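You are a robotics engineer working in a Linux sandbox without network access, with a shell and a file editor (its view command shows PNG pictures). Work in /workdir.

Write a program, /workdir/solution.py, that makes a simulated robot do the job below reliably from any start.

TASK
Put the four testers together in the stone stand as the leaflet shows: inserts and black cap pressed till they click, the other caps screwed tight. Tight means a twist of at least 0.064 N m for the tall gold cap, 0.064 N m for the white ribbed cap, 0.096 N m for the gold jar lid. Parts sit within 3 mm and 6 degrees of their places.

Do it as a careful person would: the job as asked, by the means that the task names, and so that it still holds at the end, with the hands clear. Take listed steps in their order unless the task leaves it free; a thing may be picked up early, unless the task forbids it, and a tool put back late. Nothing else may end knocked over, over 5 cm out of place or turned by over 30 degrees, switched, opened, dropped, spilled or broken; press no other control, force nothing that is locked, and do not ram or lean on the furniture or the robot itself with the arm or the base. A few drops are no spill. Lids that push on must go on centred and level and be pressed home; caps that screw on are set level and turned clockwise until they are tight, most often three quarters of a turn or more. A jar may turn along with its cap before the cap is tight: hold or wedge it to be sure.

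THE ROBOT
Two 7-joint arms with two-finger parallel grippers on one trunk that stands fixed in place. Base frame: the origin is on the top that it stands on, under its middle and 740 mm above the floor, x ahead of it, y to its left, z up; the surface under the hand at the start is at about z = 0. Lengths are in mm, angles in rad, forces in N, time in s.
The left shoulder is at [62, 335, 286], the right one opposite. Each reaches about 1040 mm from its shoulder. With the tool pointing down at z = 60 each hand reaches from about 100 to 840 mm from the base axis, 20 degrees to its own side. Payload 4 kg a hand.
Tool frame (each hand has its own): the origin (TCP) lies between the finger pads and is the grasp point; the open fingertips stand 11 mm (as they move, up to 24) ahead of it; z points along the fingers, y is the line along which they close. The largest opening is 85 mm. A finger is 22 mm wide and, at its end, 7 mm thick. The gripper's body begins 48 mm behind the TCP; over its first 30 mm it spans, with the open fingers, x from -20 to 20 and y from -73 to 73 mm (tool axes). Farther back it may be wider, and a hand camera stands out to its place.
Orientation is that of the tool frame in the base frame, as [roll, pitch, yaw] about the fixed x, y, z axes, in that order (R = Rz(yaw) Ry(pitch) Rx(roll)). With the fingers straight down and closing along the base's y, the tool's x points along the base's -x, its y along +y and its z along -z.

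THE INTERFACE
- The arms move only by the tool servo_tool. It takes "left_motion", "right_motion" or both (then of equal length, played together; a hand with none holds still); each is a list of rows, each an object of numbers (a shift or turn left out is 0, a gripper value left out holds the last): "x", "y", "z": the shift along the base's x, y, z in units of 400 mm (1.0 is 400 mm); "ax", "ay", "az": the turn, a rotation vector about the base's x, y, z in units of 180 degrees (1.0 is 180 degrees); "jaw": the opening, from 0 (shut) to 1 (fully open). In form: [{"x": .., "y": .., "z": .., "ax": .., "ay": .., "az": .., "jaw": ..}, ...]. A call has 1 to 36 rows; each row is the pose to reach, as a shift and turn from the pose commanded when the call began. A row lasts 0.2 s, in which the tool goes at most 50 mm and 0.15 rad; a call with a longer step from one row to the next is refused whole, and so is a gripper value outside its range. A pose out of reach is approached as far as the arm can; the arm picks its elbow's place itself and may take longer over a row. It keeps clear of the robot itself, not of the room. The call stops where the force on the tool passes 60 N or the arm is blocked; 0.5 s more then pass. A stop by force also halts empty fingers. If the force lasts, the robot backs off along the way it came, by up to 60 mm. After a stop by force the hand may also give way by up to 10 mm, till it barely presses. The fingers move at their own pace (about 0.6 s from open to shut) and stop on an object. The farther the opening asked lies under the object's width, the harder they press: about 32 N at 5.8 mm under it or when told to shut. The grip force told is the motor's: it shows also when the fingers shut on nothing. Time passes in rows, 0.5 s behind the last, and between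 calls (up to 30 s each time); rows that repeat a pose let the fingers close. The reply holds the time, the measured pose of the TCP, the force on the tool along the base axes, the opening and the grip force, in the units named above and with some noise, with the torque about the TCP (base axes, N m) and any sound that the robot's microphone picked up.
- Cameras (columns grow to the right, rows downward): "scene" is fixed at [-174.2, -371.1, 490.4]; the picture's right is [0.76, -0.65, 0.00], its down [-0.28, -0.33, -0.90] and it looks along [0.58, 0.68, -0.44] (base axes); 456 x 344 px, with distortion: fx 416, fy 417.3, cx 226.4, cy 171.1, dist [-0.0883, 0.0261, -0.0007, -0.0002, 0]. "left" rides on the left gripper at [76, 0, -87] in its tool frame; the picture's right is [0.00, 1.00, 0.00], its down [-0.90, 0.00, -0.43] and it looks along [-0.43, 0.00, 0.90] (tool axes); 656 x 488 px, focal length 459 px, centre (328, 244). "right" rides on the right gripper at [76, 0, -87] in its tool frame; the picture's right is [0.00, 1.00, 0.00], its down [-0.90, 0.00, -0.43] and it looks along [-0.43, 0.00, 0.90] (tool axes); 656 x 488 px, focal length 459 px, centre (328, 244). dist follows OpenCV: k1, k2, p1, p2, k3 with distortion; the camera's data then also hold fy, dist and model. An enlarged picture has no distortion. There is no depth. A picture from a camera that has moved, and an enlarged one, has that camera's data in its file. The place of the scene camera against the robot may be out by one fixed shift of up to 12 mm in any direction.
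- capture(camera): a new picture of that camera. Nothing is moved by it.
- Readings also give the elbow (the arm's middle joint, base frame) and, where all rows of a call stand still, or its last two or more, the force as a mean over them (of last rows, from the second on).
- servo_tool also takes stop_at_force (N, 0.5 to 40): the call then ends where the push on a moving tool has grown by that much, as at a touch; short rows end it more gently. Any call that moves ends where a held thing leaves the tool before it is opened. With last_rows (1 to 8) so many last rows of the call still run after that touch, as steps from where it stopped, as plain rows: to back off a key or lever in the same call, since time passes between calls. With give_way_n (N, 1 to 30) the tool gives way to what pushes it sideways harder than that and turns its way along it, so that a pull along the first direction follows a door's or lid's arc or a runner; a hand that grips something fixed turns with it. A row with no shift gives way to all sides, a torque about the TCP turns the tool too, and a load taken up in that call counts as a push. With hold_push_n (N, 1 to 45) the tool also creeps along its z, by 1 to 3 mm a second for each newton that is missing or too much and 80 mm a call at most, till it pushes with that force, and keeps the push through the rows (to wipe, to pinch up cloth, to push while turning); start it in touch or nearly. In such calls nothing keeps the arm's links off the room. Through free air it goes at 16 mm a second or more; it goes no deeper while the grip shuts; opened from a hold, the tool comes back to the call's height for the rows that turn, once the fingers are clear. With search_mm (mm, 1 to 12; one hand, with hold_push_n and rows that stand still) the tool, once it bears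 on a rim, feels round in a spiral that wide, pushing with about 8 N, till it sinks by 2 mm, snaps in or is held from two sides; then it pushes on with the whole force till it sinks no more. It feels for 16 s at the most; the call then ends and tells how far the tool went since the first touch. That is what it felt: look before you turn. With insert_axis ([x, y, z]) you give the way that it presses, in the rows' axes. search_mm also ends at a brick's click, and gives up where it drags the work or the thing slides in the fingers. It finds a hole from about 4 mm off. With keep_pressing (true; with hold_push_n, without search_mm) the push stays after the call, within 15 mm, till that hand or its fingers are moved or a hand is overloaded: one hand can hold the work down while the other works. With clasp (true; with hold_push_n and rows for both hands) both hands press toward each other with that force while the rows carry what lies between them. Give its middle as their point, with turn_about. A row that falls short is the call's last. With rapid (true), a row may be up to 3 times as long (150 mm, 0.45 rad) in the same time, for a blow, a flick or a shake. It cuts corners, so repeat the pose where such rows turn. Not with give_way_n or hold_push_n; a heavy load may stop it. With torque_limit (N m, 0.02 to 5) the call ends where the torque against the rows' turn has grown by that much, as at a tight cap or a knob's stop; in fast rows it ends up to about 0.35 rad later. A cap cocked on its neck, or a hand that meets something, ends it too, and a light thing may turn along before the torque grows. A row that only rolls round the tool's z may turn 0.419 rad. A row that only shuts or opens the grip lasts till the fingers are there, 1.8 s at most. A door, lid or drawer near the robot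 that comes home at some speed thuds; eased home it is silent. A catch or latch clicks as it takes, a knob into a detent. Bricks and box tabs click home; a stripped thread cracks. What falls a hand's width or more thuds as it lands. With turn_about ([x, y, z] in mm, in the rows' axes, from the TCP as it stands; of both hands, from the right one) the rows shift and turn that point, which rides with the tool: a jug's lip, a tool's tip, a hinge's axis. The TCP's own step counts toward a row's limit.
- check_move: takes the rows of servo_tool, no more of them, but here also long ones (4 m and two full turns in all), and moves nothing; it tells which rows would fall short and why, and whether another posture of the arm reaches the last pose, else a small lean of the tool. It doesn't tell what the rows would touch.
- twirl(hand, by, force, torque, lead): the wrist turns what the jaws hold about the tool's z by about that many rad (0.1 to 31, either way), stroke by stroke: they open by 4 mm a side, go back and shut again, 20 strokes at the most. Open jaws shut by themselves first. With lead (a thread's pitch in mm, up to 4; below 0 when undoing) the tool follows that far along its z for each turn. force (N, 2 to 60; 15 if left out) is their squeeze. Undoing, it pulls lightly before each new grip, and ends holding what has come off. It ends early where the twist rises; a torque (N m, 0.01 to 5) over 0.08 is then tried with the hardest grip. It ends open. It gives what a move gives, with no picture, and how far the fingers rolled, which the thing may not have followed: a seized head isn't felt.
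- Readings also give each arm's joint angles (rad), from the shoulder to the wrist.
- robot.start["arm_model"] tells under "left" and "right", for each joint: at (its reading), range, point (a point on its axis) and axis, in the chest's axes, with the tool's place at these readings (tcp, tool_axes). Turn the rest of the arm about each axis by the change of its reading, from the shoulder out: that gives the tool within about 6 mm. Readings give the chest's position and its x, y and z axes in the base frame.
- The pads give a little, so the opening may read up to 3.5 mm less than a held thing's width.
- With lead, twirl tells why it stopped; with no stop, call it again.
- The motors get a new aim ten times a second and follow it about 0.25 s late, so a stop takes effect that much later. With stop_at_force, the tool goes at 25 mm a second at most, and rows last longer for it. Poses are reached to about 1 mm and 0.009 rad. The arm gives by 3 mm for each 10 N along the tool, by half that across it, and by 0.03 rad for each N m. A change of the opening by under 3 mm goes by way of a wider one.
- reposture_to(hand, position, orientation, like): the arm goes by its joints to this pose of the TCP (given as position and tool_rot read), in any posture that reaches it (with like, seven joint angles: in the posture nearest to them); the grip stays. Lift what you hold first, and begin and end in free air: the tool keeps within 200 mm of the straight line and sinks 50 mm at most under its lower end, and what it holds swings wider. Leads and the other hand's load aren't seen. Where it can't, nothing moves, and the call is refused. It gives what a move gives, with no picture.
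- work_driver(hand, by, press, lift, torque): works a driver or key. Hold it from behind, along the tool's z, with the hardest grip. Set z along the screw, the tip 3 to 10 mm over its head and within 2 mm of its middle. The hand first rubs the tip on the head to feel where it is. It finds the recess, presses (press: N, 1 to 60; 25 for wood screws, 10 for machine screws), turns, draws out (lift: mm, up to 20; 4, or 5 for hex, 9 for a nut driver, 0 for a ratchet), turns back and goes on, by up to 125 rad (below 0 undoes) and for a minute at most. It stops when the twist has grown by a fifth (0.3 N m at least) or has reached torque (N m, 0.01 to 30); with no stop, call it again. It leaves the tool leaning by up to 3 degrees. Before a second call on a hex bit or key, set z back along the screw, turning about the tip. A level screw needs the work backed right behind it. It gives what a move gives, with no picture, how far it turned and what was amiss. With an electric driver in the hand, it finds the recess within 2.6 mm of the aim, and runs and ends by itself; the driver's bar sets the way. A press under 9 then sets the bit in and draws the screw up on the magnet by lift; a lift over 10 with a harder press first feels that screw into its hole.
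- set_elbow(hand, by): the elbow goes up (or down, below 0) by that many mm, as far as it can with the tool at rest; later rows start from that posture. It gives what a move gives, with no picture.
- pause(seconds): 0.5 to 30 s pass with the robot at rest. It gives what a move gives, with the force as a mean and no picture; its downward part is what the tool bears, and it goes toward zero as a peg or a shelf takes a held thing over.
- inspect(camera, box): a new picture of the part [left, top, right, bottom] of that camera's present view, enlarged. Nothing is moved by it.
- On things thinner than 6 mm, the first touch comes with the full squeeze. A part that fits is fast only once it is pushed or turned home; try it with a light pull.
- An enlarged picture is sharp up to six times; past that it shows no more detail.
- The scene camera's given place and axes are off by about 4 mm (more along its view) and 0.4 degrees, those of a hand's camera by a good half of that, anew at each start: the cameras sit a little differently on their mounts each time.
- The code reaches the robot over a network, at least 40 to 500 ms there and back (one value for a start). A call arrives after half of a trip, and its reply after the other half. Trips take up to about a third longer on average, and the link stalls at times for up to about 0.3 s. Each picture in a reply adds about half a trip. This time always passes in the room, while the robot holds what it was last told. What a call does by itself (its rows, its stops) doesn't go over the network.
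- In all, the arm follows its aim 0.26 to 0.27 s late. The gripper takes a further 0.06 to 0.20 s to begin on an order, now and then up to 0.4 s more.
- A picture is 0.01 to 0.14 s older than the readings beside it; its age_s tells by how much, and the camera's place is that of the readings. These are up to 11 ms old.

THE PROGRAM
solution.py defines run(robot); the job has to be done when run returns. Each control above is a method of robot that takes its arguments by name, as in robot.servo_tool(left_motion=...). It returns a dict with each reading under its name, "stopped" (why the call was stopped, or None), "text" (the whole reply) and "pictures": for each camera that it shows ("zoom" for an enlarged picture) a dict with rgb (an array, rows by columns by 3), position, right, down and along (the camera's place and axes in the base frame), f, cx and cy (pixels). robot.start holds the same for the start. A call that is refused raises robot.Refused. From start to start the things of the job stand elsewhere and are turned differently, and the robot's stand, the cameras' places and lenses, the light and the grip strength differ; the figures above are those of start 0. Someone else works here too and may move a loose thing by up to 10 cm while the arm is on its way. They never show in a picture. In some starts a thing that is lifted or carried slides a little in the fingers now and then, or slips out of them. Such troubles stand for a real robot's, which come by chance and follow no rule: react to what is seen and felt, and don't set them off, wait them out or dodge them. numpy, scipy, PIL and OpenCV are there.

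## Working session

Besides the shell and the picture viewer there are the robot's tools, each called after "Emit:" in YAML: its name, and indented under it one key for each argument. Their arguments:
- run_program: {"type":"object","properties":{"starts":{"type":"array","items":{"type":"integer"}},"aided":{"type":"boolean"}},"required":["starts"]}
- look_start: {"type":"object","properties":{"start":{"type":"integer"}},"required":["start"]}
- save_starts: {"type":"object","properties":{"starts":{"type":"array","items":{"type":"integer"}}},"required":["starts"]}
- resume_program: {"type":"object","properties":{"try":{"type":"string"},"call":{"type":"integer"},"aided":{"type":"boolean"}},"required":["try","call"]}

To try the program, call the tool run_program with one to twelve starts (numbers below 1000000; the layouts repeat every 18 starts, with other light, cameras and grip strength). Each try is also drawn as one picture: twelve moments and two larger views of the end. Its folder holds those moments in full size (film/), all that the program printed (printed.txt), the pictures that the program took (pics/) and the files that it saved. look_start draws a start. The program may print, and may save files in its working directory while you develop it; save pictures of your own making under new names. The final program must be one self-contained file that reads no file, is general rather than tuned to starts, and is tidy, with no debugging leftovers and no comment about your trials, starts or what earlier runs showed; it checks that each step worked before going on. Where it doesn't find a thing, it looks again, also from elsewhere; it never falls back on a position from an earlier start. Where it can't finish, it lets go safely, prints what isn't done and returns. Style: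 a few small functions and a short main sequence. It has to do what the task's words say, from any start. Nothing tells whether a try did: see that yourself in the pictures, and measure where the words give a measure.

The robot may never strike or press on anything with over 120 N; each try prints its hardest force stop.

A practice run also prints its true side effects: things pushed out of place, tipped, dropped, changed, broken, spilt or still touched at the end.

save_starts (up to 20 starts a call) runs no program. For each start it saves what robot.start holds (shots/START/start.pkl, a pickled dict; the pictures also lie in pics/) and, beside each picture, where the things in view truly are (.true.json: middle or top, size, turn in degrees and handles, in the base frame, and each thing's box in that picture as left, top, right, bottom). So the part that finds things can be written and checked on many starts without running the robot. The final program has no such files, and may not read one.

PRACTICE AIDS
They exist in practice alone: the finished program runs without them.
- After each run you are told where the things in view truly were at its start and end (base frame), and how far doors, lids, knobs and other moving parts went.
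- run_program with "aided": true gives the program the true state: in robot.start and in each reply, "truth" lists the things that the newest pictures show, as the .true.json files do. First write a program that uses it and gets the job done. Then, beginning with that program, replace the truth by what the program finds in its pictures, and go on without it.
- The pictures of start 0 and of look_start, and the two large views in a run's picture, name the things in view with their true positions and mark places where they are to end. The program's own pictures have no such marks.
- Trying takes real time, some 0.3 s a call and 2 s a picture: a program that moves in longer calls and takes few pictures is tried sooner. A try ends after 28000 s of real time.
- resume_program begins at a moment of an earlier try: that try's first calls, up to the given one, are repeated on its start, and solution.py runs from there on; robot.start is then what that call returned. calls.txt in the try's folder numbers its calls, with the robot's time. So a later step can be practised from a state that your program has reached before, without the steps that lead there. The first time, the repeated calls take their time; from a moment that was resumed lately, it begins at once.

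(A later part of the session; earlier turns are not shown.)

```bash
cd /workdir; ls; ls runs | tail -20; wc -l src/*.py; cat dev/brief.sh
```

```text
dev
pics
runs
shots
solution.py
src
start0
tmp
011_start20
011_start21
011_start29
012_start22
012_start23
012_start24
012_start25
012_start26
012_start27
013_start40
013_start41
014_start42
014_start43
014_start44
014_start45
015_start46
015_start47
016_start48
016_start49
016_start50
  250 src/a_parts.py
  140 src/b_vision.py
  143 src/c_arm.py
  201 src/d_room.py
  239 src/e_find.py
  186 src/f_work.py
 1159 total
#!/bin/bash
# brief.sh run-dir : the log of steps with something unusual in them
grep -v '^  #' $1/log.txt | awk '/^STEP/{if(odd)printf "%s",buf; buf=""; odd=0} /^(TROUBLE|FIND|NOPLAN|FAILED)/{odd=1} !/^(HELD|MATCH stand|TROUBLE carry dropped)/{buf=buf substr($0,1,150) "\n"} END{if(odd)printf "%s",buf}'
```

```bash
cd /workdir; cat src/a_parts.py src/b_vision.py
```

```text
"""Put the four testers together in the stone stand: bottles, then inserts, then caps.

Things are found by laying their outlines over the hand cameras' pictures.
Poses are 4 x 4 matrices in the base frame; lengths are in mm, angles in rad.
"""
from contextlib import contextmanager, nullcontext, suppress
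from dataclasses import dataclass
from functools import lru_cache
from itertools import product

import cv2
import numpy as np
from numpy import pi
from scipy.ndimage import distance_transform_edt
from scipy.optimize import least_squares
from scipy.spatial.transform import Rotation


class Trouble(Exception):
    """A step didn't work out."""


# ---------------------------------------------------------------- poses

def pose(at=(0, 0, 0), yaw=0.0, pitch=0.0):
    cy, sy, cp, sp = np.cos(yaw), np.sin(yaw), np.cos(pitch), np.sin(pitch)
    return np.array([[cy * cp, -sy, cy * sp, at[0]], [sy * cp, cy, sy * sp, at[1]],
                     [-sp, 0, cp, at[2]], [0, 0, 0, 1]])


def nudge(step):
    """The pose for a small shift and turn; the turn is given as mm at 50 mm from its axis."""
    result = pose(step[:3])
    result[:3, :3] = cv2.Rodrigues(np.asarray(step[3:], float) / 50)[0]
    return result


def apply(where, points):
    return np.asarray(points, float) @ where[:3, :3].T + where[:3, 3]


def difference(start, end):
    """The shift and the rotation vector that lead from one pose to another."""
    return (end - start)[:3, 3], Rotation.from_matrix(end[:3, :3] @ start[:3, :3].T).as_rotvec()


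def between(start, end, share):
    shift, turn = difference(start, end)
    result = pose(share * shift) + start - np.eye(4)
    result[:3, :3] = Rotation.from_rotvec(share * turn).as_matrix() @ start[:3, :3]
    return result


def raised(start, by):
    return pose((0, 0, by)) @ start


def turned(start, angle, about):
    """The pose turned round the vertical through a point."""
    return pose(about, angle) @ pose(-np.asarray(about)) @ start


def grid(xs, ys):
    return np.stack(np.meshgrid(xs, ys, [0.0]), -1)[:, :, 0]


def patch(reach, step):
    """Level shifts on a square grid round zero."""
    ticks = np.arange(-reach, reach + step / 2, step)
    return grid(ticks, ticks).reshape(-1, 3)


inverse, norm = np.linalg.inv, np.linalg.norm


# ---------------------------------------------------------------- the kit

@dataclass(frozen=True)
class Shape:
    """A thing as rings round its z axis, from the foot up, and what the hand may do with it."""
    name: str
    rings: tuple                    # (height, radius) when round, (height, half x, half y) when square
    marks: tuple = ()               # further edges on its faces: (y, ring)
    tint: tuple = ()                # against the table: lighter, redder, greener
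    width: float = 0.0              # between the fingers
    hold: float = 0.0               # the height down to which the fingertips may come
    tilts: tuple = (0, 90, 180)     # the degrees by which it's tipped when it's at rest

    @property
    def height(self):
        return self.rings[-1][0]

    @property
    def square(self):
        return len(self.rings[0]) == 3


def bottle(name, tint, half, shoulder, height, hold, neck=6.5, bore=5.6):
    rings = ((0, half, half), (shoulder, half, half), (shoulder + 2.1, half - 1.7, half - 1.7),
             (shoulder + 4, neck), (height, neck))
    return Shape(name, rings, ((0, (height, bore)),), tint, 2 * half, hold)


def cap(name, tint, radius, height, hold, bore):
    rings = (0, radius), (height - 1.2, radius), (height, radius - 1)
    return Shape(name, rings, ((0, (0, bore)), (0, (0, bore + 0.8))), tint, 2 * radius, hold)


def plug(name, tint, radius, top):
    rings = (0, 4.2), (2, 5.1), (7.5, 5.1), (7.5, 7.3), (8.3, 7.3), (8.3, radius), (16.3, radius), *top
    return Shape(name, rings, (), tint, 2 * radius, 9, (0, 98, 180))


def pocket(half):
    return (38, half + 0.5, half + 0.5), (40, half + 1.9, half + 1.9)


WHITE, GOLD = (0.25, -0.29, -0.05), (0, 0.35, 0.14)
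JAR = bottle("cream jar", (0, -0.27, -0.05), 21, 25.7, 36.8, 18.5, neck=16.5, bore=14.7)
OIL = bottle("oil bottle", (-0.5, 0.27, 0.08), 15, 37.3, 51, 21)
SPRAY = bottle("spray bottle", (-0.43, -0.11, 0.24), 13, 52.5, 66.5, 30)
ROLL_ON = bottle("roll-on bottle", (-0.37, -0.5, -0.13), 11, 48.7, 63, 28)
INNER_LID = Shape("inner lid", ((0, 14.5), (2.5, 14.5), (2.5, 17.1), (4, 17.1), (4, 6), (13, 6)),
                  (), WHITE, 12, 6, (0, 141, 180))
DRIPPER = plug("red dripper", (-0.65, 0.7, -0.35), 6.1, ((16.4, 1.7), (20.4, 1.3)))
BALL = plug("roller ball", (-0.08, -0.24, -0.04), 6.5, ((18.3, 4.4), (21.6, 1)))
PUMP = Shape("spray pump", ((0, 1.2), (36, 1.2), (36, 2.9), (43.8, 4.1), (43.8, 9.6), (55.6, 9.6), (55.6, 4.6),
                            (58.8, 4.6), (58.8, 6), (70.6, 6)), (), (-0.07, -0.17, -0.03), 19.2, 40, (90,))
JAR_LID = cap("gold jar lid", GOLD, 20.8, 21, 5, 17.9)
WHITE_CAP = cap("white ribbed cap", WHITE, 11.5, 27, 8, 9)
BLACK_CAP = cap("black cap", (-0.9, -0.27, -0.06), 12.5, 31, 10, 9.8)
GOLD_CAP = cap("tall gold cap", GOLD, 10.4, 29.3, 8, 7.9)

POCKETS = {JAR: -80, OIL: -24, SPRAY: 32, ROLL_ON: 88}      # along the stand
STAND = Shape("stand", ((0, 39.8, 119.8), (40, 39.8, 119.8)),
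              tuple((y, ring) for part, y in POCKETS.items() for ring in pocket(part.width / 2)), tilts=(0,))
RACK = Shape("rack", ((0, 17.8, 69.8), (50, 17.8, 69.8)), ((0, (50, 5.5)),), (-0.35, 0.17, -0.06), tilts=(0,))
PLUGS, IN_RACK = (DRIPPER, BALL), 43        # they stand in its holes at that height


@dataclass(frozen=True)
class Step:
    """A part, the tester it belongs to, and the heights of its foot as it meets that, rests on it and is home."""
    part: Shape
    tester: Shape
    meets: float
    rests: float
    home: float
    twist: float = 0.0      # N m to screw it on with; the other inserts and caps are pressed


STEPS = [Step(part, part, 40, 24, 24) for part in POCKETS] + [
    Step(INNER_LID, JAR, 61, 58.3, 57.3), Step(DRIPPER, OIL, 75, 69, 68),
    Step(PUMP, SPRAY, 91, 38.5, 37.5), Step(BALL, ROLL_ON, 87, 81, 80),
    Step(JAR_LID, JAR, 62, 55.7, 52.5, 0.2), Step(WHITE_CAP, OIL, 85, 68.3, 64.5, 0.15),
    Step(BLACK_CAP, SPRAY, 109, 81.8, 80.4), Step(GOLD_CAP, ROLL_ON, 98, 80.1, 76.5, 0.15)]
STEP_OF = {step.part: step for step in STEPS}


def middle(shape, where):
    return apply(where, (0, 0, shape.height / 2))


def span(shape):
    """The radius of a ball round a thing."""
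    return max(norm((ring[0] - shape.height / 2, *ring[1:])) for ring in shape.rings)


def resting(shape, tilt, yaw=0.0, spot=(0, 0, 0)):
    """The pose of a thing that rests on a spot, tipped by so many degrees."""
    pitch = np.radians(tilt)
    lowest = min((ring[0] - shape.height / 2) * np.cos(pitch) - ring[1] * np.sin(pitch) for ring in shape.rings)
    return raised(pose(spot, yaw, pitch), -lowest) @ pose((0, 0, -shape.height / 2))


def ring_points(ring, y=0.0):
    """Points along a ring, and its direction at each."""
    if len(ring) == 2:
        angle = np.linspace(0, 2 * pi, max(8, int(ring[1] * 3)), endpoint=False)
        flat = ring[1] * np.exp(1j * angle)
        along = 1j * np.exp(1j * angle)
    else:
        sides = [(np.linspace(4 - a, a - 4, min(int(a), 30)) + 1j * b) * 1j ** k
                 for k, (a, b) in enumerate([ring[1:], ring[:0:-1]] * 2)]
        flat = np.concatenate(sides)
        along = np.concatenate([np.full(len(side), 1j ** k) for k, side in enumerate(sides)])
    zero = np.zeros(len(flat))
    return np.c_[flat.real, flat.imag + y, zero + ring[0]], np.c_[along.real, along.imag, zero]


def flank_points(low, high, eye):
    """The two lines in which the wall between two rings ends, as seen from the eye."""
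    sight = complex(*eye[:2])
    if len(high) == 2:
        spread = np.arccos(min(1.0, high[1] / max(abs(sight), 1e-6)))
        ends = [[ring[1] * np.exp(1j * (np.angle(sight) + side * spread)) for ring in (low, high)]
                for side in (-1, 1)]
    else:
        corners = np.array([complex(a * (high[1] - 1.2), b * (high[2] - 1.2)) for a, b in product((-1, 1), repeat=2)])
        bearing = np.angle((sight - corners) * sight.conjugate())
        ends = [[corners[i]] * 2 for i in (bearing.argmin(), bearing.argmax())]
    count = int((high[0] - low[0]) / 2)
    for a, b in ends:
        a, b = np.array([a.real, a.imag, low[0]]), np.array([b.real, b.imag, high[0]])
        yield np.linspace(a, b, count + 2)[1:-1], np.tile((b - a) / norm(b - a), (count, 1))


def inside(shape, points):
    heights = np.array([ring[0] for ring in shape.rings])
    x, y, z = np.moveaxis(points, -1, 0)
    size_x, size_y, boxy = (np.interp(z, heights, column) for column in
                            zip(*[(ring[1], ring[-1], len(ring) == 3) for ring in shape.rings]))
    in_box = (abs(x) < size_x - 0.2) & (abs(y) < size_y - 0.2) & (abs(x) + abs(y) < size_x + size_y - 2.5)
    return (z > heights[0] + 0.1) & (z < heights[-1] - 0.1) & np.where(boxy > 0.5, in_box, np.hypot(x, y) < size_x - 0.2)


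def distance(shape, where, points):
    """How far points lie outside a thing."""
    x, y, z = np.moveaxis(apply(inverse(where), points), -1, 0)
    result = np.inf
    for low, high in zip(shape.rings, shape.rings[1:]):
        if high[0] > low[0]:
            across = (np.hypot((abs(x) - low[1]).clip(0), (abs(y) - low[2]).clip(0)) if len(low) == 3
                      else (np.hypot(x, y) - low[1]).clip(0))
            result = np.minimum(result, np.hypot(across, np.maximum(low[0] - z, z - high[0]).clip(0)))
    return result


@lru_cache(None)
def ring_edges(shape):
    return [ring_points(ring) for ring in shape.rings] + [ring_points(ring, y) for y, ring in shape.marks]


def outline(shape, where, eye, things):
    """The edges of a thing that the eye sees past the other things: points and directions, in its own frame."""
    eye = apply(inverse(where), eye)
    edges = list(ring_edges(shape))
    for low, high in zip(shape.rings, shape.rings[1:]):
        if high[0] - low[0] >= 4:
            edges += flank_points(low, high, eye)
    points, along = (np.vstack(column) for column in zip(*edges))
    sight = (eye - points) / norm(eye - points, axis=1, keepdims=True)
    rays = points[:, None] + np.geomspace(0.5, 70, 24)[:, None] * sight[:, None]
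    shown = ~inside(shape, rays).any(1) & (abs((sight * along).sum(1)) < 0.93)
    for other, there in things.items():
        if other is not shape and distance(other, there, where[:3, 3]) < 40:
            shown &= ~inside(other, apply(inverse(there) @ where, rays)).any(1)
    return points[shown], along[shown]


# ---------------------------------------------------------------- pictures

LENS = pose((75.7, 0, -86.9), 0, -0.4445) @ pose(yaw=pi / 2)    # a hand's camera in its tool frame
FOCAL, CENTRE = 458.9, np.array([328, 244])


def sample(image, pixels):
    flat = pixels.reshape(-1, pixels.shape[-2], 2).astype(np.float32)
    return cv2.remap(image, flat, None, cv2.INTER_LINEAR).reshape(pixels.shape[:-1] + image.shape[2:])


class View:
    """A picture, the place of its camera, and how strongly and which way edges run at each pixel."""

    def __init__(self, picture, tool, lens):
        self.tool, self.camera, self.things = tool, tool @ lens, {}
        self.focal, self.centre = picture["f"], np.array([picture["cx"], picture["cy"]]) - 0.5
        self.colour = cv2.GaussianBlur(np.log(picture["rgb"].astype(np.float32) + 15), (0, 0), 0.8)
        gx, gy = (cv2.Scharr(self.colour, -1, *order) / 32 for order in ((1, 0), (0, 1)))
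        energy = (gx * gx + gy * gy).sum(2)
        self.slope = np.dstack([(gx * gx - gy * gy).sum(2), (2 * gx * gy).sum(2)])
        self.edges = self.slope / (energy + 8 * np.median(energy) + 1e-4)[..., None]
        self.free = np.ones(energy.shape, np.float32)

    @property
    def eye(self):
        return self.camera[:3, 3]

    def project(self, points):
        local = (points - self.eye) @ self.camera[:3, :3]
        return local[..., :2] / np.maximum(local[..., 2:], 1) * self.focal + self.centre

    def leave_out(self, points):
        """Pay no heed to what lies within the points' outline."""
        hull = cv2.convexHull(self.project(points).clip(-9000, 9000).astype(np.int32))
        cv2.fillConvexPoly(self.free, hull, 0)
        cv2.polylines(self.free, [hull], True, 0, 5)
        self.edges *= self.free[..., None]

    def shows(self, points):
        return sample(self.free, self.project(points)) > 0.99

    def tints(self, points):
        """The colours at some points: lightness, red over blue, and green over both."""
        return sample(self.colour, self.project(points)) @ np.array([[2, 6, -3], [2, 0, 6], [2, -6, -3]]) / 6

    def scale(self, point):
        """Pixels to the mm."""
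        return self.focal / max(1, (point - self.eye) @ self.camera[:3, 2])

    def trace(self, where, points, along):
        """An outline's pixels, its normals there, and the edge pattern that those ask for."""
        pixels = self.project(apply(where, points))
        run = self.project(apply(where, points + 0.1 * along)) - pixels
        nx, ny = run[:, 1] / norm(run, axis=1), -run[:, 0] / norm(run, axis=1)
        return pixels, np.c_[nx, ny], np.c_[nx * nx - ny * ny, 2 * nx * ny]

    def nearest_edges(self, pixels, normals, pattern, reach):
        """How far along each normal the most likely edge lies, and how clear it is."""
        steps = np.linspace(-reach, reach, 2 * int(2 * reach) + 3)
        line = pixels[:, None] + steps[:, None] * normals[:, None]
        slope, clear = ((sample(field, line) * pattern[:, None]).sum(2).clip(0) for field in (self.slope, self.edges))
        left, here, right = np.sqrt([slope[:, :-2], slope[:, 1:-1], slope[:, 2:]])
        merit = (here > left) * (here >= right) * clear[:, 1:-1] * np.exp(-1.5 * (steps[1:-1] / reach) ** 2)
        offset = steps[1:-1] + (steps[1] - steps[0]) * (right - left) / (4 * here - 2 * left - 2 * right + 1e-9)
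        best = np.arange(len(pixels)), merit.argmax(1)
        return offset[best].clip(-reach, reach), merit[best]


def support(views, shape, where):
    """How many points of a thing's outline the pictures bear out, and how many they should show."""
    borne = shown = 0
    for view in views:
        pixels, _, pattern = view.trace(where, *outline(shape, where, view.eye, view.things))
        borne += (sample(view.edges, pixels) * pattern).sum()
        shown += max(sample(view.free, pixels).sum(), 0.6 * len(pixels), 20)
    return borne, shown


def match(views, shape, where):
    return np.divide(*support(views, shape, where))


def sweep(views, shape, guesses, shifts, step):
    """The best of the poses that come of shifting some guesses over a grid with that step."""
    fields = [cv2.GaussianBlur(view.edges, (0, 0), 0.4 * step * view.scale(guesses[0][:3, 3])) for view in views]
    found = []
    for where in guesses:
        score = 0
        for view, field in zip(views, fields):
            points, along = outline(shape, where, view.eye, view.things)
            pattern = view.trace(where, points, along)[2]
            score += (sample(field, view.project(apply(where, points) + shifts[:, None])) * pattern).sum(2).mean(1)
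        found.append((score.max(), pose(shifts[score.argmax()]) @ where))
    return max(found, key=lambda item: item[0])[1]


LEVEL = (5, 5, 0.01, 0.01, 0.01, 5)


def refine(views, shape, where, doubt=LEVEL, axes=np.eye(4), reaches=(1, 0.7, 0.5, 0.4, 0.3)):
    """Draw an outline onto the pictures' edges; doubt tells how free each shift and turn is."""
    pivot = pose(middle(shape, where)) @ (axes * (np.arange(4) < 3) + np.diag([0, 0, 0, 1]))
    held, total, stiffness = inverse(pivot) @ where, np.zeros(6), (0.3 / np.array(doubt)) ** 2
    for reach in reaches:
        rows = []
        for view in views:
            scale = view.scale(pivot[:3, 3])
            points, along = outline(shape, where, view.eye, view.things)
            pixels, normals, pattern = view.trace(where, points, along)
            offset, merit = view.nearest_edges(pixels, normals, pattern, max(1.5, reach * scale))
            moved = [view.project(apply(pivot @ nudge(total + step) @ held, points)) for step in 0.01 * np.eye(6)]
            rows.append(np.c_[100 * ((moved - pixels) * normals).sum(2).T / scale, offset / scale, merit])
        rows, step = np.vstack(rows), np.zeros(6)
        slopes, offset, merit = rows[:, :6], rows[:, 6], rows[:, 7]
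        for _ in range(6):
            weighted = slopes.T * merit / (1 + ((offset - slopes @ step) / (0.3 * reach)) ** 2)
            step = np.linalg.solve(weighted @ slopes + np.diag(stiffness), weighted @ offset - stiffness * total)
        total += step
        where = pivot @ nudge(total) @ held
    return where


def settle(views, shape, guess, reach, turns):
    """The pose that fits best when a guess may shift by reach, and turn till its ends move by turns, in mm."""
    turns *= shape.square or abs(guess[2, 2]) < 0.9
    guesses = [turned(guess, turn / span(shape), middle(shape, guess)) for turn in range(-turns, turns + 1)]
    return refine(views, shape, sweep(views, shape, guesses, patch(reach, 0.5), 0.5))


def likeness(before, after, shape, where):
    """How well the edges of a held thing agree in two pictures, leaving out those that a slide runs along."""
    area = np.zeros_like(before.free)
    pixels = before.project(apply(where, outline(shape, where, before.eye, {})[0]))
    cv2.fillConvexPoly(area, cv2.convexHull(pixels.astype(np.int32)), 1)
    a, b = (area * (norm(view.edges, axis=2) - view.edges[..., 0]) for view in (before, after))
    a, b = (area * (edges - cv2.GaussianBlur(edges, (0, 0), 5)) for edges in (a, b))
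    return (a * b).sum() / np.sqrt((a * a).sum() * (b * b).sum() + 1e-9)
```

```bash
cd /workdir; cat src/c_arm.py src/d_room.py
```

```text
# ---------------------------------------------------------------- the arm

UPPER_ARM, FOREARM, HAND, WIDE = 420.8, 314.3, 309.5, 85
HALF_TURN = np.diag([-1.0, -1, 1])


def tip(opening):
    """How far the fingertips stand ahead of the TCP."""
    return np.sqrt(57.5 ** 2 - (opening / 2 - 5.5) ** 2) - 33


def finger(opening, side):
    """Points on one finger and its links, in the tool frame."""
    y, z = opening / 2, tip(opening)
    profile = (y, z), (y + 7, z), (y + 14, z - 9), (y + 15, z - 27), (y + 34, z - 47), (y, z - 37), (y + 8, -48), (72, -72)
    return np.array([(x, side * y, z) for x in (-11, 0, 11) for y, z in profile])


def hand_balls(opening):
    """The hand as balls: x, y, z and radius, in the tool frame."""
    body = [(0, 0, -68, 22), (0, 0, -100, 45), (0, 0, -150, 46), (0, 0, -200, 48), (0, 0, -255, 50), (0, 0, -HAND, 58),
            (-40, 0, -100, 26), (50, 0, -105, 26), (84, 0, -102, 28), (0, 55, -85, 20), (0, -55, -85, 20)]
    points = np.vstack([finger(opening, -1), finger(opening, 1)])
    return np.vstack([np.c_[points, np.zeros(len(points))], body])


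class Arm:
    """One arm with its gripper and camera."""

    def __init__(self, robot, side):
        self.robot, self.side, self.lens = robot, side, LENS
        self.sign = 1 if side == "left" else -1
        self.shoulder, self.rest = np.array([(60, 330 * self.sign, 286), (240, 440 * self.sign, 470)])
        self.senses = np.array([-self.sign, 1, 1, 1, self.sign, 1, self.sign])
        self.read(robot.start)
        self.aim, self.sight_error = self.tool, 7.0
        self.clicked, self.screwed = False, 0.0         # in the present step

    def read(self, reply):
        position, angles, self.joints, self.opening, self.squeeze = (
            np.array(reply[f"{self.side}_{key}"], float)
            for key in ("position", "tool_rot", "joint angles", "grip_width", "finger_force"))
        self.tool = pose(position)
        self.tool[:3, :3] = Rotation.from_euler("xyz", angles).as_matrix()

    def command(self, control, **arguments):
        """Use one of the robot's controls, and tell why it stopped early, if it did."""
        try:
            reply = getattr(self.robot, control)(**arguments)
        except self.robot.Refused as refusal:
            raise Trouble(f"{control} was refused: {refusal}") from refusal
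        self.read(reply)
        self.clicked |= "snap" in str(reply.get("heard"))
        return reply["stopped"]

    def postures(self, tools):
        """The joint angles for each tool pose, with the elbow up, and how much room they leave to their limits."""
        wrist = tools[:, :3, 3] - HAND * tools[:, :3, 2] - self.shoulder
        x, y, z = wrist.T
        swing = np.arctan2(y, x)
        elbow = np.arccos(np.clip((norm(wrist, axis=1) ** 2 - UPPER_ARM ** 2 - FOREARM ** 2)
                                  / (2 * UPPER_ARM * FOREARM), -1, 1))
        lift = np.arctan2(np.hypot(x, y), z) - np.arctan2(FOREARM * np.sin(elbow), UPPER_ARM + FOREARM * np.cos(elbow))
        rest = Rotation.from_euler("ZY", np.c_[swing, lift + elbow]).inv().as_matrix() @ tools[:, :3, :3] @ HALF_TURN
        twist, bend = np.arctan2(rest[:, 1, 2], rest[:, 0, 2]), np.arccos(rest[:, 2, 2].clip(-1, 1))
        roll = np.arctan2(rest[:, 2, 1], -rest[:, 2, 0])
        room = np.min([2.4 - abs(swing), elbow - 0.3, 3 * (2.5 - elbow), 2.9 - abs(twist), bend - 0.2, 1.98 - bend,
                       2.9 - abs(roll)], axis=0)
        return np.c_[swing, lift, 0 * lift, elbow, twist, bend, roll] * self.senses, room

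    def tool_at(self, joints):
        swing, lift, _, elbow, twist, bend, roll = joints * self.senses
        return (pose(self.shoulder, swing, lift) @ pose((0, 0, UPPER_ARM), 0, elbow)
                @ pose((0, 0, FOREARM), twist, bend) @ pose((0, 0, HAND), roll + pi))

    def follow(self, tools, opening=None, **guards):
        """Pass through the tool poses, one to a row; tell whether a guard ended the move."""
        rows = []
        for tool in tools:
            shift, turn = difference(self.aim, tool)
            rows.append(dict(zip(("x", "y", "z", "ax", "ay", "az"), np.r_[shift / 400, turn / pi].tolist())))
            if opening is not None:
                rows[-1]["jaw"] = float(np.clip(opening / WIDE, 0, 1))
        stopped = self.command("servo_tool", **{f"{self.side}_motion": rows}, **guards)
        self.aim = self.tool if stopped or "hold_push_n" in guards else tools[-1]
        if stopped and not guards:
            raise Trouble(f"the hand was stopped: {stopped}")
        return bool(stopped)

    def move(self, target, step=35.0, opening=None, **guards):
        """Go in a straight line, by so many mm to a row."""
        shift, turn = difference(self.aim, target)
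        count = min(36, int(max(norm(shift) / step, norm(turn) / 0.13)) + 1)
        return self.follow([between(self.aim, target, (i + 1) / count) for i in range(count)], opening, **guards)

    def lower(self, depth, force, step=2.0):
        """Go straight down, but no farther than till something pushes back with the force."""
        start = self.aim
        touched = self.move(raised(start, -depth), step, stop_at_force=force)
        if touched:
            self.aim = raised(start, self.tool[2, 3] - start[2, 3])
        return touched

    def swing_to(self, target):
        """Go to a pose by the joints."""
        stopped = self.command("reposture_to", hand=self.side, position=target[:3, 3].tolist(),
                               orientation=Rotation.from_matrix(target[:3, :3]).as_euler("xyz").tolist(),
                               like=self.postures(target[None])[0][0].tolist())
        self.aim = self.tool if stopped else target
        if stopped:
            raise Trouble(f"the arm didn't get to its place ({stopped})")

    def park(self):
        """Take the hand up beside its own shoulder, unless it's there."""
        tools = np.array([pose(self.rest, yaw, pi) for yaw in np.arange(0, 2 * pi, 0.3)])
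        if norm(self.aim[:3, 3] - self.rest) > 20:
            self.move(raised(self.aim, max(0, 330 - self.aim[2, 3])))
            joints, room = self.postures(tools)
            self.swing_to(tools[(abs(joints - self.joints).max(1) + 9 * (room < 0.05)).argmin()])

    def grip(self, opening):
        self.follow([self.aim], opening)

    def sees(self, point, radius):
        x, y, z = apply(inverse(self.tool @ self.lens), point)
        return z > 0 and ((np.abs([x, y]) + radius) * FOCAL / z < CENTRE).all()

    def look(self, point=None, radius=None):
        """A view from the hand's camera, enlarged round a point if one is given, with the fingers left out."""
        if point is None:
            picture = self.robot.capture(camera=self.side)["pictures"][self.side]
        else:
            local = apply(inverse(self.tool @ self.lens), point)
            half = CENTRE * np.clip(radius * FOCAL / local[2] / CENTRE[1], 1 / 6, 1)
            centre = np.clip(local[:2] / local[2] * FOCAL + CENTRE, half, 2 * CENTRE - half)
            box = np.r_[centre - half, centre + half].round().astype(int).tolist()
            picture = self.robot.inspect(camera=self.side, box=box)["pictures"]["zoom"]
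        view = View(picture, self.tool, self.lens)
        for side in (-1, 1):
            view.leave_out(apply(self.tool, finger(self.opening, side)))
        return view


# ---------------------------------------------------------------- where the hand may go

ROBOT = [(Shape("arm base", ((0, 55), (200, 55), (200, 85), (370, 85))), pose((60, y, 0))) for y in (-330, 330)] + [
    (Shape("mast foot", ((0, 52), (85, 52))), pose()),
    (Shape("mast bracket", ((0, 95, 27), (25, 95, 27))), pose((-25, 0, 85))),
    (Shape("mast", ((0, 25), (700, 25))), pose((0, 0, 100), 0, -0.26))]
PARKED_HAND = Shape("parked hand", ((-20, 115), (150, 115), (150, 70), (400, 70)))
LEANS = np.radians([0] + [side * lean for lean in (8, 16, *range(25, 136, 10)) for side in (1, -1)])
BACK = pose((0, 0, -95))        # from a grasp to the place from which the part is looked at
PLAY = 10                       # by which the fingers open wider than a part


def spread(poses, points):
    return np.einsum("nij,kj->nki", poses[:, :3, :3], points) + poses[:, None, :3, 3]


def grasp(part, lean):
    """A tool pose in a part's own frame; a plug is so thin that leaning pads take it with a corner."""
    if part in PLUGS and 0.5 < abs(lean) < 1:
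        height, contact = part.hold + 1, (np.sign(lean) * (11 - 4.5 / np.cos(lean)), 0, 0)
    else:
        height, contact = part.hold + 7 * np.cos(lean) + 11 * abs(np.sin(lean)), (0, 0, 7)
    return pose((0, 0, height), 0, pi - lean) @ pose(contact) @ pose((0, 0, -tip(part.width)))


@lru_cache(None)
def grasps(part):
    """All of a part's grasps, by lean and by turn (clockwise from above)."""
    turns = -np.arange(0, 2 * pi, pi / 2 if part.square else pi / 12)
    return np.array([[pose(yaw=turn) @ grasp(part, lean) for turn in turns] for lean in LEANS])


def touch(part, held):
    """For each pose in the hand, along how many mm the pads bear on a part."""
    heights = [ring[0] for ring in part.rings if ring[1] == part.width / 2]
    lines = [(0, 0)] + list(product((-6, 6), repeat=2)) * part.square
    x, _, z = np.array([spread(held, [(*line, up) for up in np.arange(heights[0], heights[-1])]) for line in lines]).T
    return ((abs(x) < 10) & (z < tip(part.width) - 1.5) & (z > tip(part.width) - 36)).any(2).sum(0)


@dataclass
class Move:
    """The arm that moves a part, its tool poses as it picks it up and puts it down, and where the part is then."""
    arm: Arm
    pick: np.ndarray
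    put: np.ndarray
    place: np.ndarray


class Table:
    """Where the table has been seen bare; whatever else covers it counts as clutter."""
    cells = grid(np.arange(-400, 1000, 5), np.arange(-800, 1200, 5))

    def __init__(self):
        self.tint, self.bare = None, np.zeros(self.cells.shape[:2], np.uint8)
        self.margins = np.full(self.bare.shape, 99, np.float32)

    def update(self, views, things):
        for view in views:
            odd = cv2.blur((view.tints(self.cells) - self.tint) / (0.7, 0.2, 0.05), (2, 2))
            plain = view.shows(self.cells) & (norm(odd, axis=2) < 1)
            self.bare |= cv2.morphologyEx(plain.astype(np.uint8), cv2.MORPH_OPEN, np.ones((4, 4)))
        for shape, where in things:
            self.bare |= distance(shape, where, self.cells + (0, 0, max(5, where[2, 3]))) < 20
        bare = cv2.morphologyEx(self.bare, cv2.MORPH_CLOSE, np.ones((3, 3)))
        self.margins = np.float32(5 * (distance_transform_edt(bare) - distance_transform_edt(1 - bare)))

    def gaps(self, points):
        """How far points lie from the clutter, which is taken to rise from 130 mm at its edge to 280 mm."""
        margin, z = sample(self.margins, (points - self.cells[0, 0])[..., :2] / 5), points[..., 2]
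        return np.max([margin, 0.7 * (margin + z - 130), z - 280], axis=0)


class Room:
    """Where the things are, and what it costs an arm to put its hand among them."""

    def __init__(self, robot):
        self.arm, self.idle, self.table = Arm(robot, "left"), Arm(robot, "right"), Table()
        self.places, self.lost = {}, {}

    def things(self, without=None):
        return ROBOT + [thing for thing in self.places.items() if thing[0] is not without]

    def lose(self, part):
        """Stop relying on a part's place, but keep it as the one to search from."""
        if part in self.places:
            self.lost[part] = self.places.pop(part)

    def seat(self, part):
        step = STEP_OF[part]
        return self.places[STAND] @ pose((0, POCKETS[step.tester], step.rests))

    def seated(self, part, where):
        return norm(middle(part, where) - middle(part, self.seat(part))) < 3 and where[2, 2] > 0.99

    @contextmanager
    def other_arm(self):
        self.arm, self.idle = self.idle, self.arm
        try:
            yield
        finally:
            self.arm, self.idle = self.idle, self.arm

    def gaps(self, tools, opening, without=None):
        """How far the hand stays from each thing, the table and last the clutter, at each tool pose."""
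        balls = hand_balls(opening)
        points = spread(tools, balls[:, :3])
        gaps = [distance(*thing, points) for thing in self.things(without) + [(PARKED_HAND, pose(self.idle.rest))]]
        return (np.array(gaps + [points[..., 2], self.table.gaps(points)]) - balls[:, 3]).min(2)

    def cost(self, tools, opening, without=None, so_far=0.0):
        """What speaks against each tool pose: tight places, and joints near their limits."""
        room = self.arm.postures(tools)[1]
        cost = so_far + np.where(room > 0, np.exp(-room.clip(0) / 0.1), np.inf)
        left = cost < np.inf
        if left.any():
            gaps = self.gaps(tools[left], opening, without)
            tight = np.where(gaps > 0, 3 * np.exp(-abs(gaps) / 6), 3 - gaps / 2).sum(0)
            cost[left] += np.where(gaps[:-1].min(0) > 1, tight, np.inf)
        return cost

    def holds(self, part, where, floor=2.0):
        """The tool poses that hold a part where it is, with the fingers over a floor, and the cost of each."""
        every = where @ grasps(part)
        tools = every.reshape(-1, 4, 4)
        tools[:, 2, 3] += (floor - spread(tools, hand_balls(part.width + PLAY)[:48, :3])[..., 2].min(1)).clip(0)
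        slope, bearing = np.arccos(-tools[:, 2, 2].clip(-1, 1)), touch(part, inverse(tools) @ where)
        cost = np.where((slope < 1.2) & (abs(tools[:, 2, 1]) < 0.27) & (bearing >= 3),
                        4 * slope ** 2 + 8 * abs(tools[:, 2, 1]) + 6 / bearing.clip(1), np.inf)
        for way in (tools, tools @ between(pose(), BACK, 0.3), tools @ BACK, raised(tools, 60)):
            cost = self.cost(way, part.width + PLAY, part, cost)
        return every, cost.reshape(every.shape[:2])

    def free_spots(self, part, near):
        """Places on the bare table, well in reach, where a part may be put down for a new grasp."""
        spots = grid(np.arange(150, 500, 20), np.arange(-200, 700, 20) * self.arm.sign).reshape(-1, 3)
        room = np.min([distance(*thing, spots) for thing in self.things(part)] + [self.table.gaps(spots)], axis=0)
        reach, way = (norm((spots - point)[:, :2], axis=1) for point in (self.arm.shoulder, near[:3, 3]))
        merit = np.minimum(room, 110) - 0.2 * abs(reach - 400) - 0.05 * way - 1000 * (room < 55)
        for _ in range(3):
            spot = spots[merit.argmax()]
            if merit.max() < -500:
                return
            merit[norm(spots - spot, axis=1) < 100] = -np.inf
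            yield spot

    def link(self, part, start, end):
        """The cheapest move from one pose of a part to another with the same grasp, and its cost."""
        (picks, pick_cost), (puts, put_cost) = self.holds(part, start), self.holds(part, end)
        total = pick_cost.min(1) + put_cost.min(1) - 0.5 * np.sin(LEANS)
        lean = total.argmin()
        return total[lean], Move(self.arm, picks[lean, pick_cost[lean].argmin()], puts[lean, put_cost[lean].argmin()], end)

    def plan(self, part):
        """The cheapest next move that brings a part to its seat, if need be by way of a spot on the table."""
        start, seat = self.places[part], self.seat(part)
        plans = [self.link(part, start, seat)]
        stops = [resting(part, tilt, yaw, spot) for spot in self.free_spots(part, start)
                 for tilt in part.tilts[:2] for yaw in np.arange(8 if tilt else 1) * pi / 4]
        for stop in stops if plans[0][0] > 20 else ():
            onward = self.link(part, stop, seat)[0]
            if onward < np.inf:
                cost, move = self.link(part, start, stop)
                plans.append((cost + onward + 3, move))
                if cost > 20:
                    with self.other_arm():
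                        cost, move = self.link(part, start, stop)
                    plans.append((cost + onward + 20, move))
        cost, move = min(plans, key=lambda plan: plan[0])
        if cost == np.inf:
            raise Trouble("there is no room for the hand")
        return move

    def travel(self, target):
        """Take the hand to a pose, over the tops of the things."""
        arm = self.arm
        self.idle.park()
        for height in (190, 250, 320):
            height = max(height, min(320, max(arm.aim[2, 3], target[2, 3])))
            ends = np.array([raised(tool, max(0, height - tool[2, 3])) for tool in (arm.aim, target)])
            joints, room = arm.postures(ends)
            way = np.array([arm.tool_at(step) for step in np.linspace(*joints, 17)[1:-1]])
            if room[1] > 0 and way[:, 2, 3].min() > 170 and self.gaps(way, WIDE).min() > 25:
                break
        if ends[0, 2, 3] > arm.aim[2, 3] + 10:
            arm.move(ends[0])
        arm.swing_to(ends[1])
        if ends[1, 2, 3] > target[2, 3]:
            arm.move(target, 25)

    def face(self, point, offset, yaws=np.arange(0, 2 * pi, pi / 8)):
        """Take the hand to where it has an offset to a point, as upright as it can be."""
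        arm, slopes = self.arm, LEANS[:11]
        tools = np.array([pose(point, yaw, pi - slope) @ offset for yaw in yaws for slope in slopes])
        cost = (self.cost(tools, WIDE) + 6 * np.tile(slopes, len(yaws)) ** 2
                + 0.3 * abs(arm.postures(tools)[0] - arm.joints).max(1))
        if cost.min() == np.inf:
            raise Trouble("a place is out of the hand's sight")
        self.travel(tools[cost.argmin()])
```

```bash
cd /workdir; cat src/e_find.py
```

```text
# ---------------------------------------------------------------- finding things

THERE = 0.42        # the share of its outline that a close view must bear out for a part to count as there


class Layers:
    """The edges of several views from above, laid onto level layers over the table in cells of 2 mm."""

    def __init__(self, views):
        eyes = np.array([view.eye for view in views])
        self.views, self.made, self.fields = views, {}, []
        self.corner = (eyes[:, :2] - 0.7 * eyes[:, 2:]).min(0)
        self.size = (((eyes[:, :2] + 0.7 * eyes[:, 2:]).max(0) - self.corner) / 2).astype(int)
        for view in views:
            edges = cv2.GaussianBlur(view.edges, (0, 0), view.focal / view.eye[2]) @ (1, -1j)
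            edges *= np.exp(2j * np.arctan2(view.camera[1, 0], view.camera[0, 0]))
            self.fields.append(np.dstack([edges.real, edges.imag, view.free]).astype(np.float32))

    def layer(self, x, y, z):
        """The mean edges on a layer, shifted by some cells."""
        if z not in self.made:
            total = 0
            for view, field in zip(self.views, self.fields):
                rays = view.camera[:3, :3].T @ np.c_[2 * np.eye(3, 2), np.r_[self.corner, 2 * z] - view.eye]
                warp = np.vstack([view.focal * rays[:2] + np.outer(view.centre, rays[2]), rays[2]])
                total += cv2.warpPerspective(field, warp, self.size, flags=cv2.INTER_LINEAR | cv2.WARP_INVERSE_MAP)
            mean = total.T[:2] / total.T[2].clip(min(len(self.views), 2))
            self.made[z] = np.ascontiguousarray(np.pad(mean, ((0, 0), (70, 70), (70, 70))))
        return self.made[z][:, 70 + x:, 70 + y:][:, :self.size[0], :self.size[1]]

    def likely(self, shape, tilt, floor, count):
        """The poses, resting at a tilt on a floor, in which a thing's outline from above fits best."""
        yaws = np.arange(0, 2 * pi, 4 / span(shape)) if shape.square or tilt % 180 else [0]
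        best, best_yaw = np.zeros((2, *self.size), np.float32)
        for yaw in yaws:
            where, score = resting(shape, tilt, yaw, (0, 0, floor)), np.zeros_like(best)
            points, along = outline(shape, where, (0, 0, 3000), {})
            skip = len(points) // 70 + 1
            points, along = apply(where, points[::skip]), along[::skip] @ where[:2, :3].T @ (1, 1j)
            for cell, pattern in zip((points / 2).round().astype(int), -along ** 2 / len(along)):
                for edges, weight in zip(self.layer(*cell), (pattern.real, pattern.imag)):
                    cv2.scaleAdd(edges, weight, score, score)
            best_yaw[score > best], best = yaw, np.maximum(best, score)
        for _ in range(count):
            x, y = np.unravel_index(best.argmax(), best.shape)
            yield resting(shape, tilt, best_yaw[x, y], (*self.corner + (2 * x, 2 * y), floor))
            cv2.circle(best, (int(y), int(x)), 6, -1, -1)


def off_colour(room, views, shape, where):
    """By how many of its usual spreads the colour at a place differs from that of a thing."""
    if not shape.tint:
        return 0.0
    tints = [np.median(view.tints(0.7 * apply(where, outline(shape, where, view.eye, {})[0])
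                                  + 0.3 * middle(shape, where)), 0) for view in views]
    return norm((np.median(tints, 0) - room.table.tint - shape.tint) / (0.45, 0.25, 0.12))


def vacant(room, shape, where):
    """Whether a place is taken neither by another thing nor by the clutter."""
    centre = middle(shape, where)[None]
    return room.table.gaps(centre) > -30 and all(distance(*thing, centre) > 2 for thing in room.things(shape))


def sightings(room, layers, shape, tilts, floors):
    """The poses that a thing may have on the table, the stand or the rack, each with its score and the best first."""
    found = []
    for tilt, floor in product(tilts, floors):
        base = STAND if floor == STAND.height else RACK
        for where in layers.likely(shape, tilt, floor, 25):
            centre = middle(shape, where)
            views = [view for view in layers.views if view.shows(centre[None])]
            borne = floor == 0 or base in room.places and distance(base, room.places[base], centre * (1, 1, 0)) < 3
            if views and borne and vacant(room, shape, where) and off_colour(room, views, shape, where) < 2.5:
                where = refine(views, shape, where, reaches=(3, 2, 1.5, 1))
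                found.append((match(views, shape, where) - 0.12 * off_colour(room, views, shape, where), shape, where))
    return sorted(found, key=lambda sighting: -sighting[0])


def overhead(room, point, height):
    """A view of a spot on the table from above."""
    room.face((*point[:2], 0), pose((0, 0, -height), pi / 2) @ inverse(room.arm.lens))
    view = room.arm.look()
    for shape, where in ROBOT:
        view.leave_out(apply(where, np.vstack([points for points, _ in ring_edges(shape)])))
    return view


def survey(room, centre, xs, ys):
    """Views from above of the spots on a grid round a centre, as far as they are in reach."""
    views = []
    for row, x in enumerate(xs):
        for y in ys[::(-1) ** row]:
            with suppress(Trouble):
                views.append(overhead(room, centre[:3, 3] + (x, y, 0), 430))
    if not views:
        raise Trouble("the hand can't look over the table")
    return views


def calibrate(room):
    """Find how the camera sits on the hand, and the stand's exact place, from views of the pockets from four sides."""
    arm, stand, sights = room.arm, room.places[STAND], []
    centre = apply(stand, (0, 4, 40))
    outward = np.arctan2(*(centre - arm.shoulder)[1::-1])
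    for yaw, height in ((-2.3, 150), (-0.75, 70), (0.8, 150), (2.35, 70)):
        room.face(centre, pose((0, 0, -height)), [outward + yaw])
        for part, y in POCKETS.items():
            point = apply(stand, (0, y, 39))
            if arm.sees(point, part.width / 2 + 4):
                mouth = pocket(part.width / 2)
                sights.append((arm.look(point, part.width / 2 + 12), Shape("pocket", mouth[:1], ((0, mouth[1]),)), y))

    def errors(x):
        rows = [x[:3] / 15, x[3:6] / 1.5, x[6:] / 1000]
        for (view, _, y), pixel in zip(sights, pixels):
            view.camera, point = view.tool @ LENS @ nudge(x[:6]), apply(stand @ pose((*x[6:8], 0), x[8] / 100), (0, y, 39))
            rows.append((view.project(point) - pixel) / view.scale(point))
        return np.concatenate(rows)

    for reach in (9, 2):
        pixels = []
        for view, mouth, y in sights:
            where = sweep([view], mouth, [stand @ pose((0, y, 0))], patch(reach, 0.5), 0.5)
            pixels.append(view.project(apply(refine([view], mouth, where, (5, 5, 5, 0.01, 0.01, 5)), (0, 0, 39))))
        fit = least_squares(errors, np.zeros(9), loss="soft_l1", f_scale=0.2)
        misfit = np.median(abs(errors(fit.x)[9:]))
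        lens, stand = LENS @ nudge(fit.x[:6]), stand @ pose((*fit.x[6:8], 0), fit.x[8] / 100)
    if misfit > 0.5:
        raise Trouble("the views of the stand don't agree")
    room.places[STAND], arm.lens, arm.sight_error = stand, lens, 0.0


def spot_stand(room, views):
    found = sightings(room, Layers(views), STAND, [0], [0])
    if not found or found[0][0] < 0.55:
        raise Trouble("the stand isn't in sight")
    return found[0][2]


def find_stand(room):
    """Look for the stand from high up, then from closer by, and measure its place."""
    for point in product((300, 420), (330, 80, 540)):
        with suppress(Trouble):
            roughly = spot_stand(room, [overhead(room, point, 620)])
            room.places[STAND] = spot_stand(room, [overhead(room, roughly[:3, 3], 450)])
            return calibrate(room)
    raise Trouble("the stand wasn't found")


def find_parts(room):
    """Look over the table round the stand for the rack, the parts and the clutter."""
    views = survey(room, room.places[STAND], (-130, 10, 150), (-200, -10, 180))
    layers, around = Layers(views), patch(200, 10) + room.places[STAND][:3, 3]
    room.table.tint = np.median(np.vstack([view.tints(around)[view.shows(around)] for view in views]), 0)
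    room.table.update(views, room.things())
    for shapes in ([RACK], STEP_OF):
        found = [sighting for shape in shapes
                 for sighting in sightings(room, layers, shape, shape.tilts[:1], [IN_RACK * (shape in PLUGS)])]
        for score, shape, where in sorted(found, key=lambda sighting: -sighting[0]):
            if score > 0.33 and shape not in room.places and vacant(room, shape, where):
                room.places[shape] = where
        room.table.update(views, room.things())


def close_view(room, part, where):
    view = room.arm.look(middle(part, where), span(part) + 12)
    view.things = room.places
    return view


def look_at(room, part):
    """Check that a part is where it's thought to be; tell by how much that has to be corrected."""
    known = room.places[part]
    views, loose = [close_view(room, part, known)], not room.seated(part, known)
    seen = settle(views, part, known, 7 if loose else 1.5, 2)
    if match(views, part, seen) < THERE:
        raise Trouble("it isn't where it should be")
    if loose and norm(middle(part, seen) - middle(part, known)) > room.arm.sight_error:
        room.places[part] = seen
    return room.places[part] @ inverse(known)


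def views_round(room, part, where):
    """Close, slanting views of a part from both its ends."""
    views, slant = [], pose(pitch=-0.3) @ pose((0, 0, -110))
    for yaw in np.arctan2(where[1, 2], where[0, 2]) + np.array([0, pi]):
        with suppress(Trouble):
            room.face(middle(part, where), slant, yaw + np.linspace(-0.6, 0.6, 5))
            views.append(close_view(room, part, where))
    return views


def examine(room, part, guesses):
    """Look closely whether a part has one of some poses near each other, either way round, and note the best."""
    views = views_round(room, part, guesses[0])
    guesses = guesses + [turned(where, pi, middle(part, where)) if abs(where[2, 2]) < 0.9
                         else where @ pose((0, 0, part.height), 0, pi) for where in guesses]
    if views:
        best = max((settle(views, part, guess, 6, 4) for guess in guesses),
                   key=lambda seen: np.dot(support(views, part, seen), (1, -0.35)))
        if match(views, part, best) > THERE:
            room.places[part] = best


def check_stand(room):
    """Find the stand anew if it has been moved, with all that sits in it."""
    known = room.places[STAND]
    if match([overhead(room, known[:3, 3], 430)], STAND, known) < 0.45:
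        moved = spot_stand(room, survey(room, known, (-80, 80), (-80, 80))) @ inverse(known)
        for part in [part for part in STEP_OF if part in room.places and room.seated(part, room.places[part])]:
            room.places[part] = moved @ room.places[part]
        room.places[STAND] = moved @ known


def find(room, part):
    """Look for a part on its tester if it was there last, then round its last place, then ever farther."""
    check_stand(room)
    stand, seat = room.places[STAND], room.seat(part)
    last = room.lost.get(part, stand)
    views = views_round(room, part, seat) if room.seated(part, last) else []
    if views and match(views, part, settle(views, part, seat, 1.5, 0)) > THERE:
        room.places[part] = seat
        return
    floors = [0, STAND.height, RACK.height] + [IN_RACK] * (part in PLUGS)
    for area in ((last, (-80, 80), (-80, 80)), (stand, (-130, 10, 150), (-200, -10, 180)),
                 (stand, (-170, 20, 210), (-400, -230, -60, 110, 280))):
        views = survey(room, *area)
        room.table.update(views, room.things())
        found = [where for score, _, where in sightings(room, Layers(views), part, part.tilts, floors)[:8] if score > 0.2]
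        while found:
            near = [norm(middle(part, where) - middle(part, found[0])) < 20 for where in found]
            examine(room, part, [where for where, close in zip(found, near) if close])
            if part in room.places:
                return
            found = [where for where, close in zip(found, near) if not close]
    raise Trouble("it's nowhere to be seen")
```

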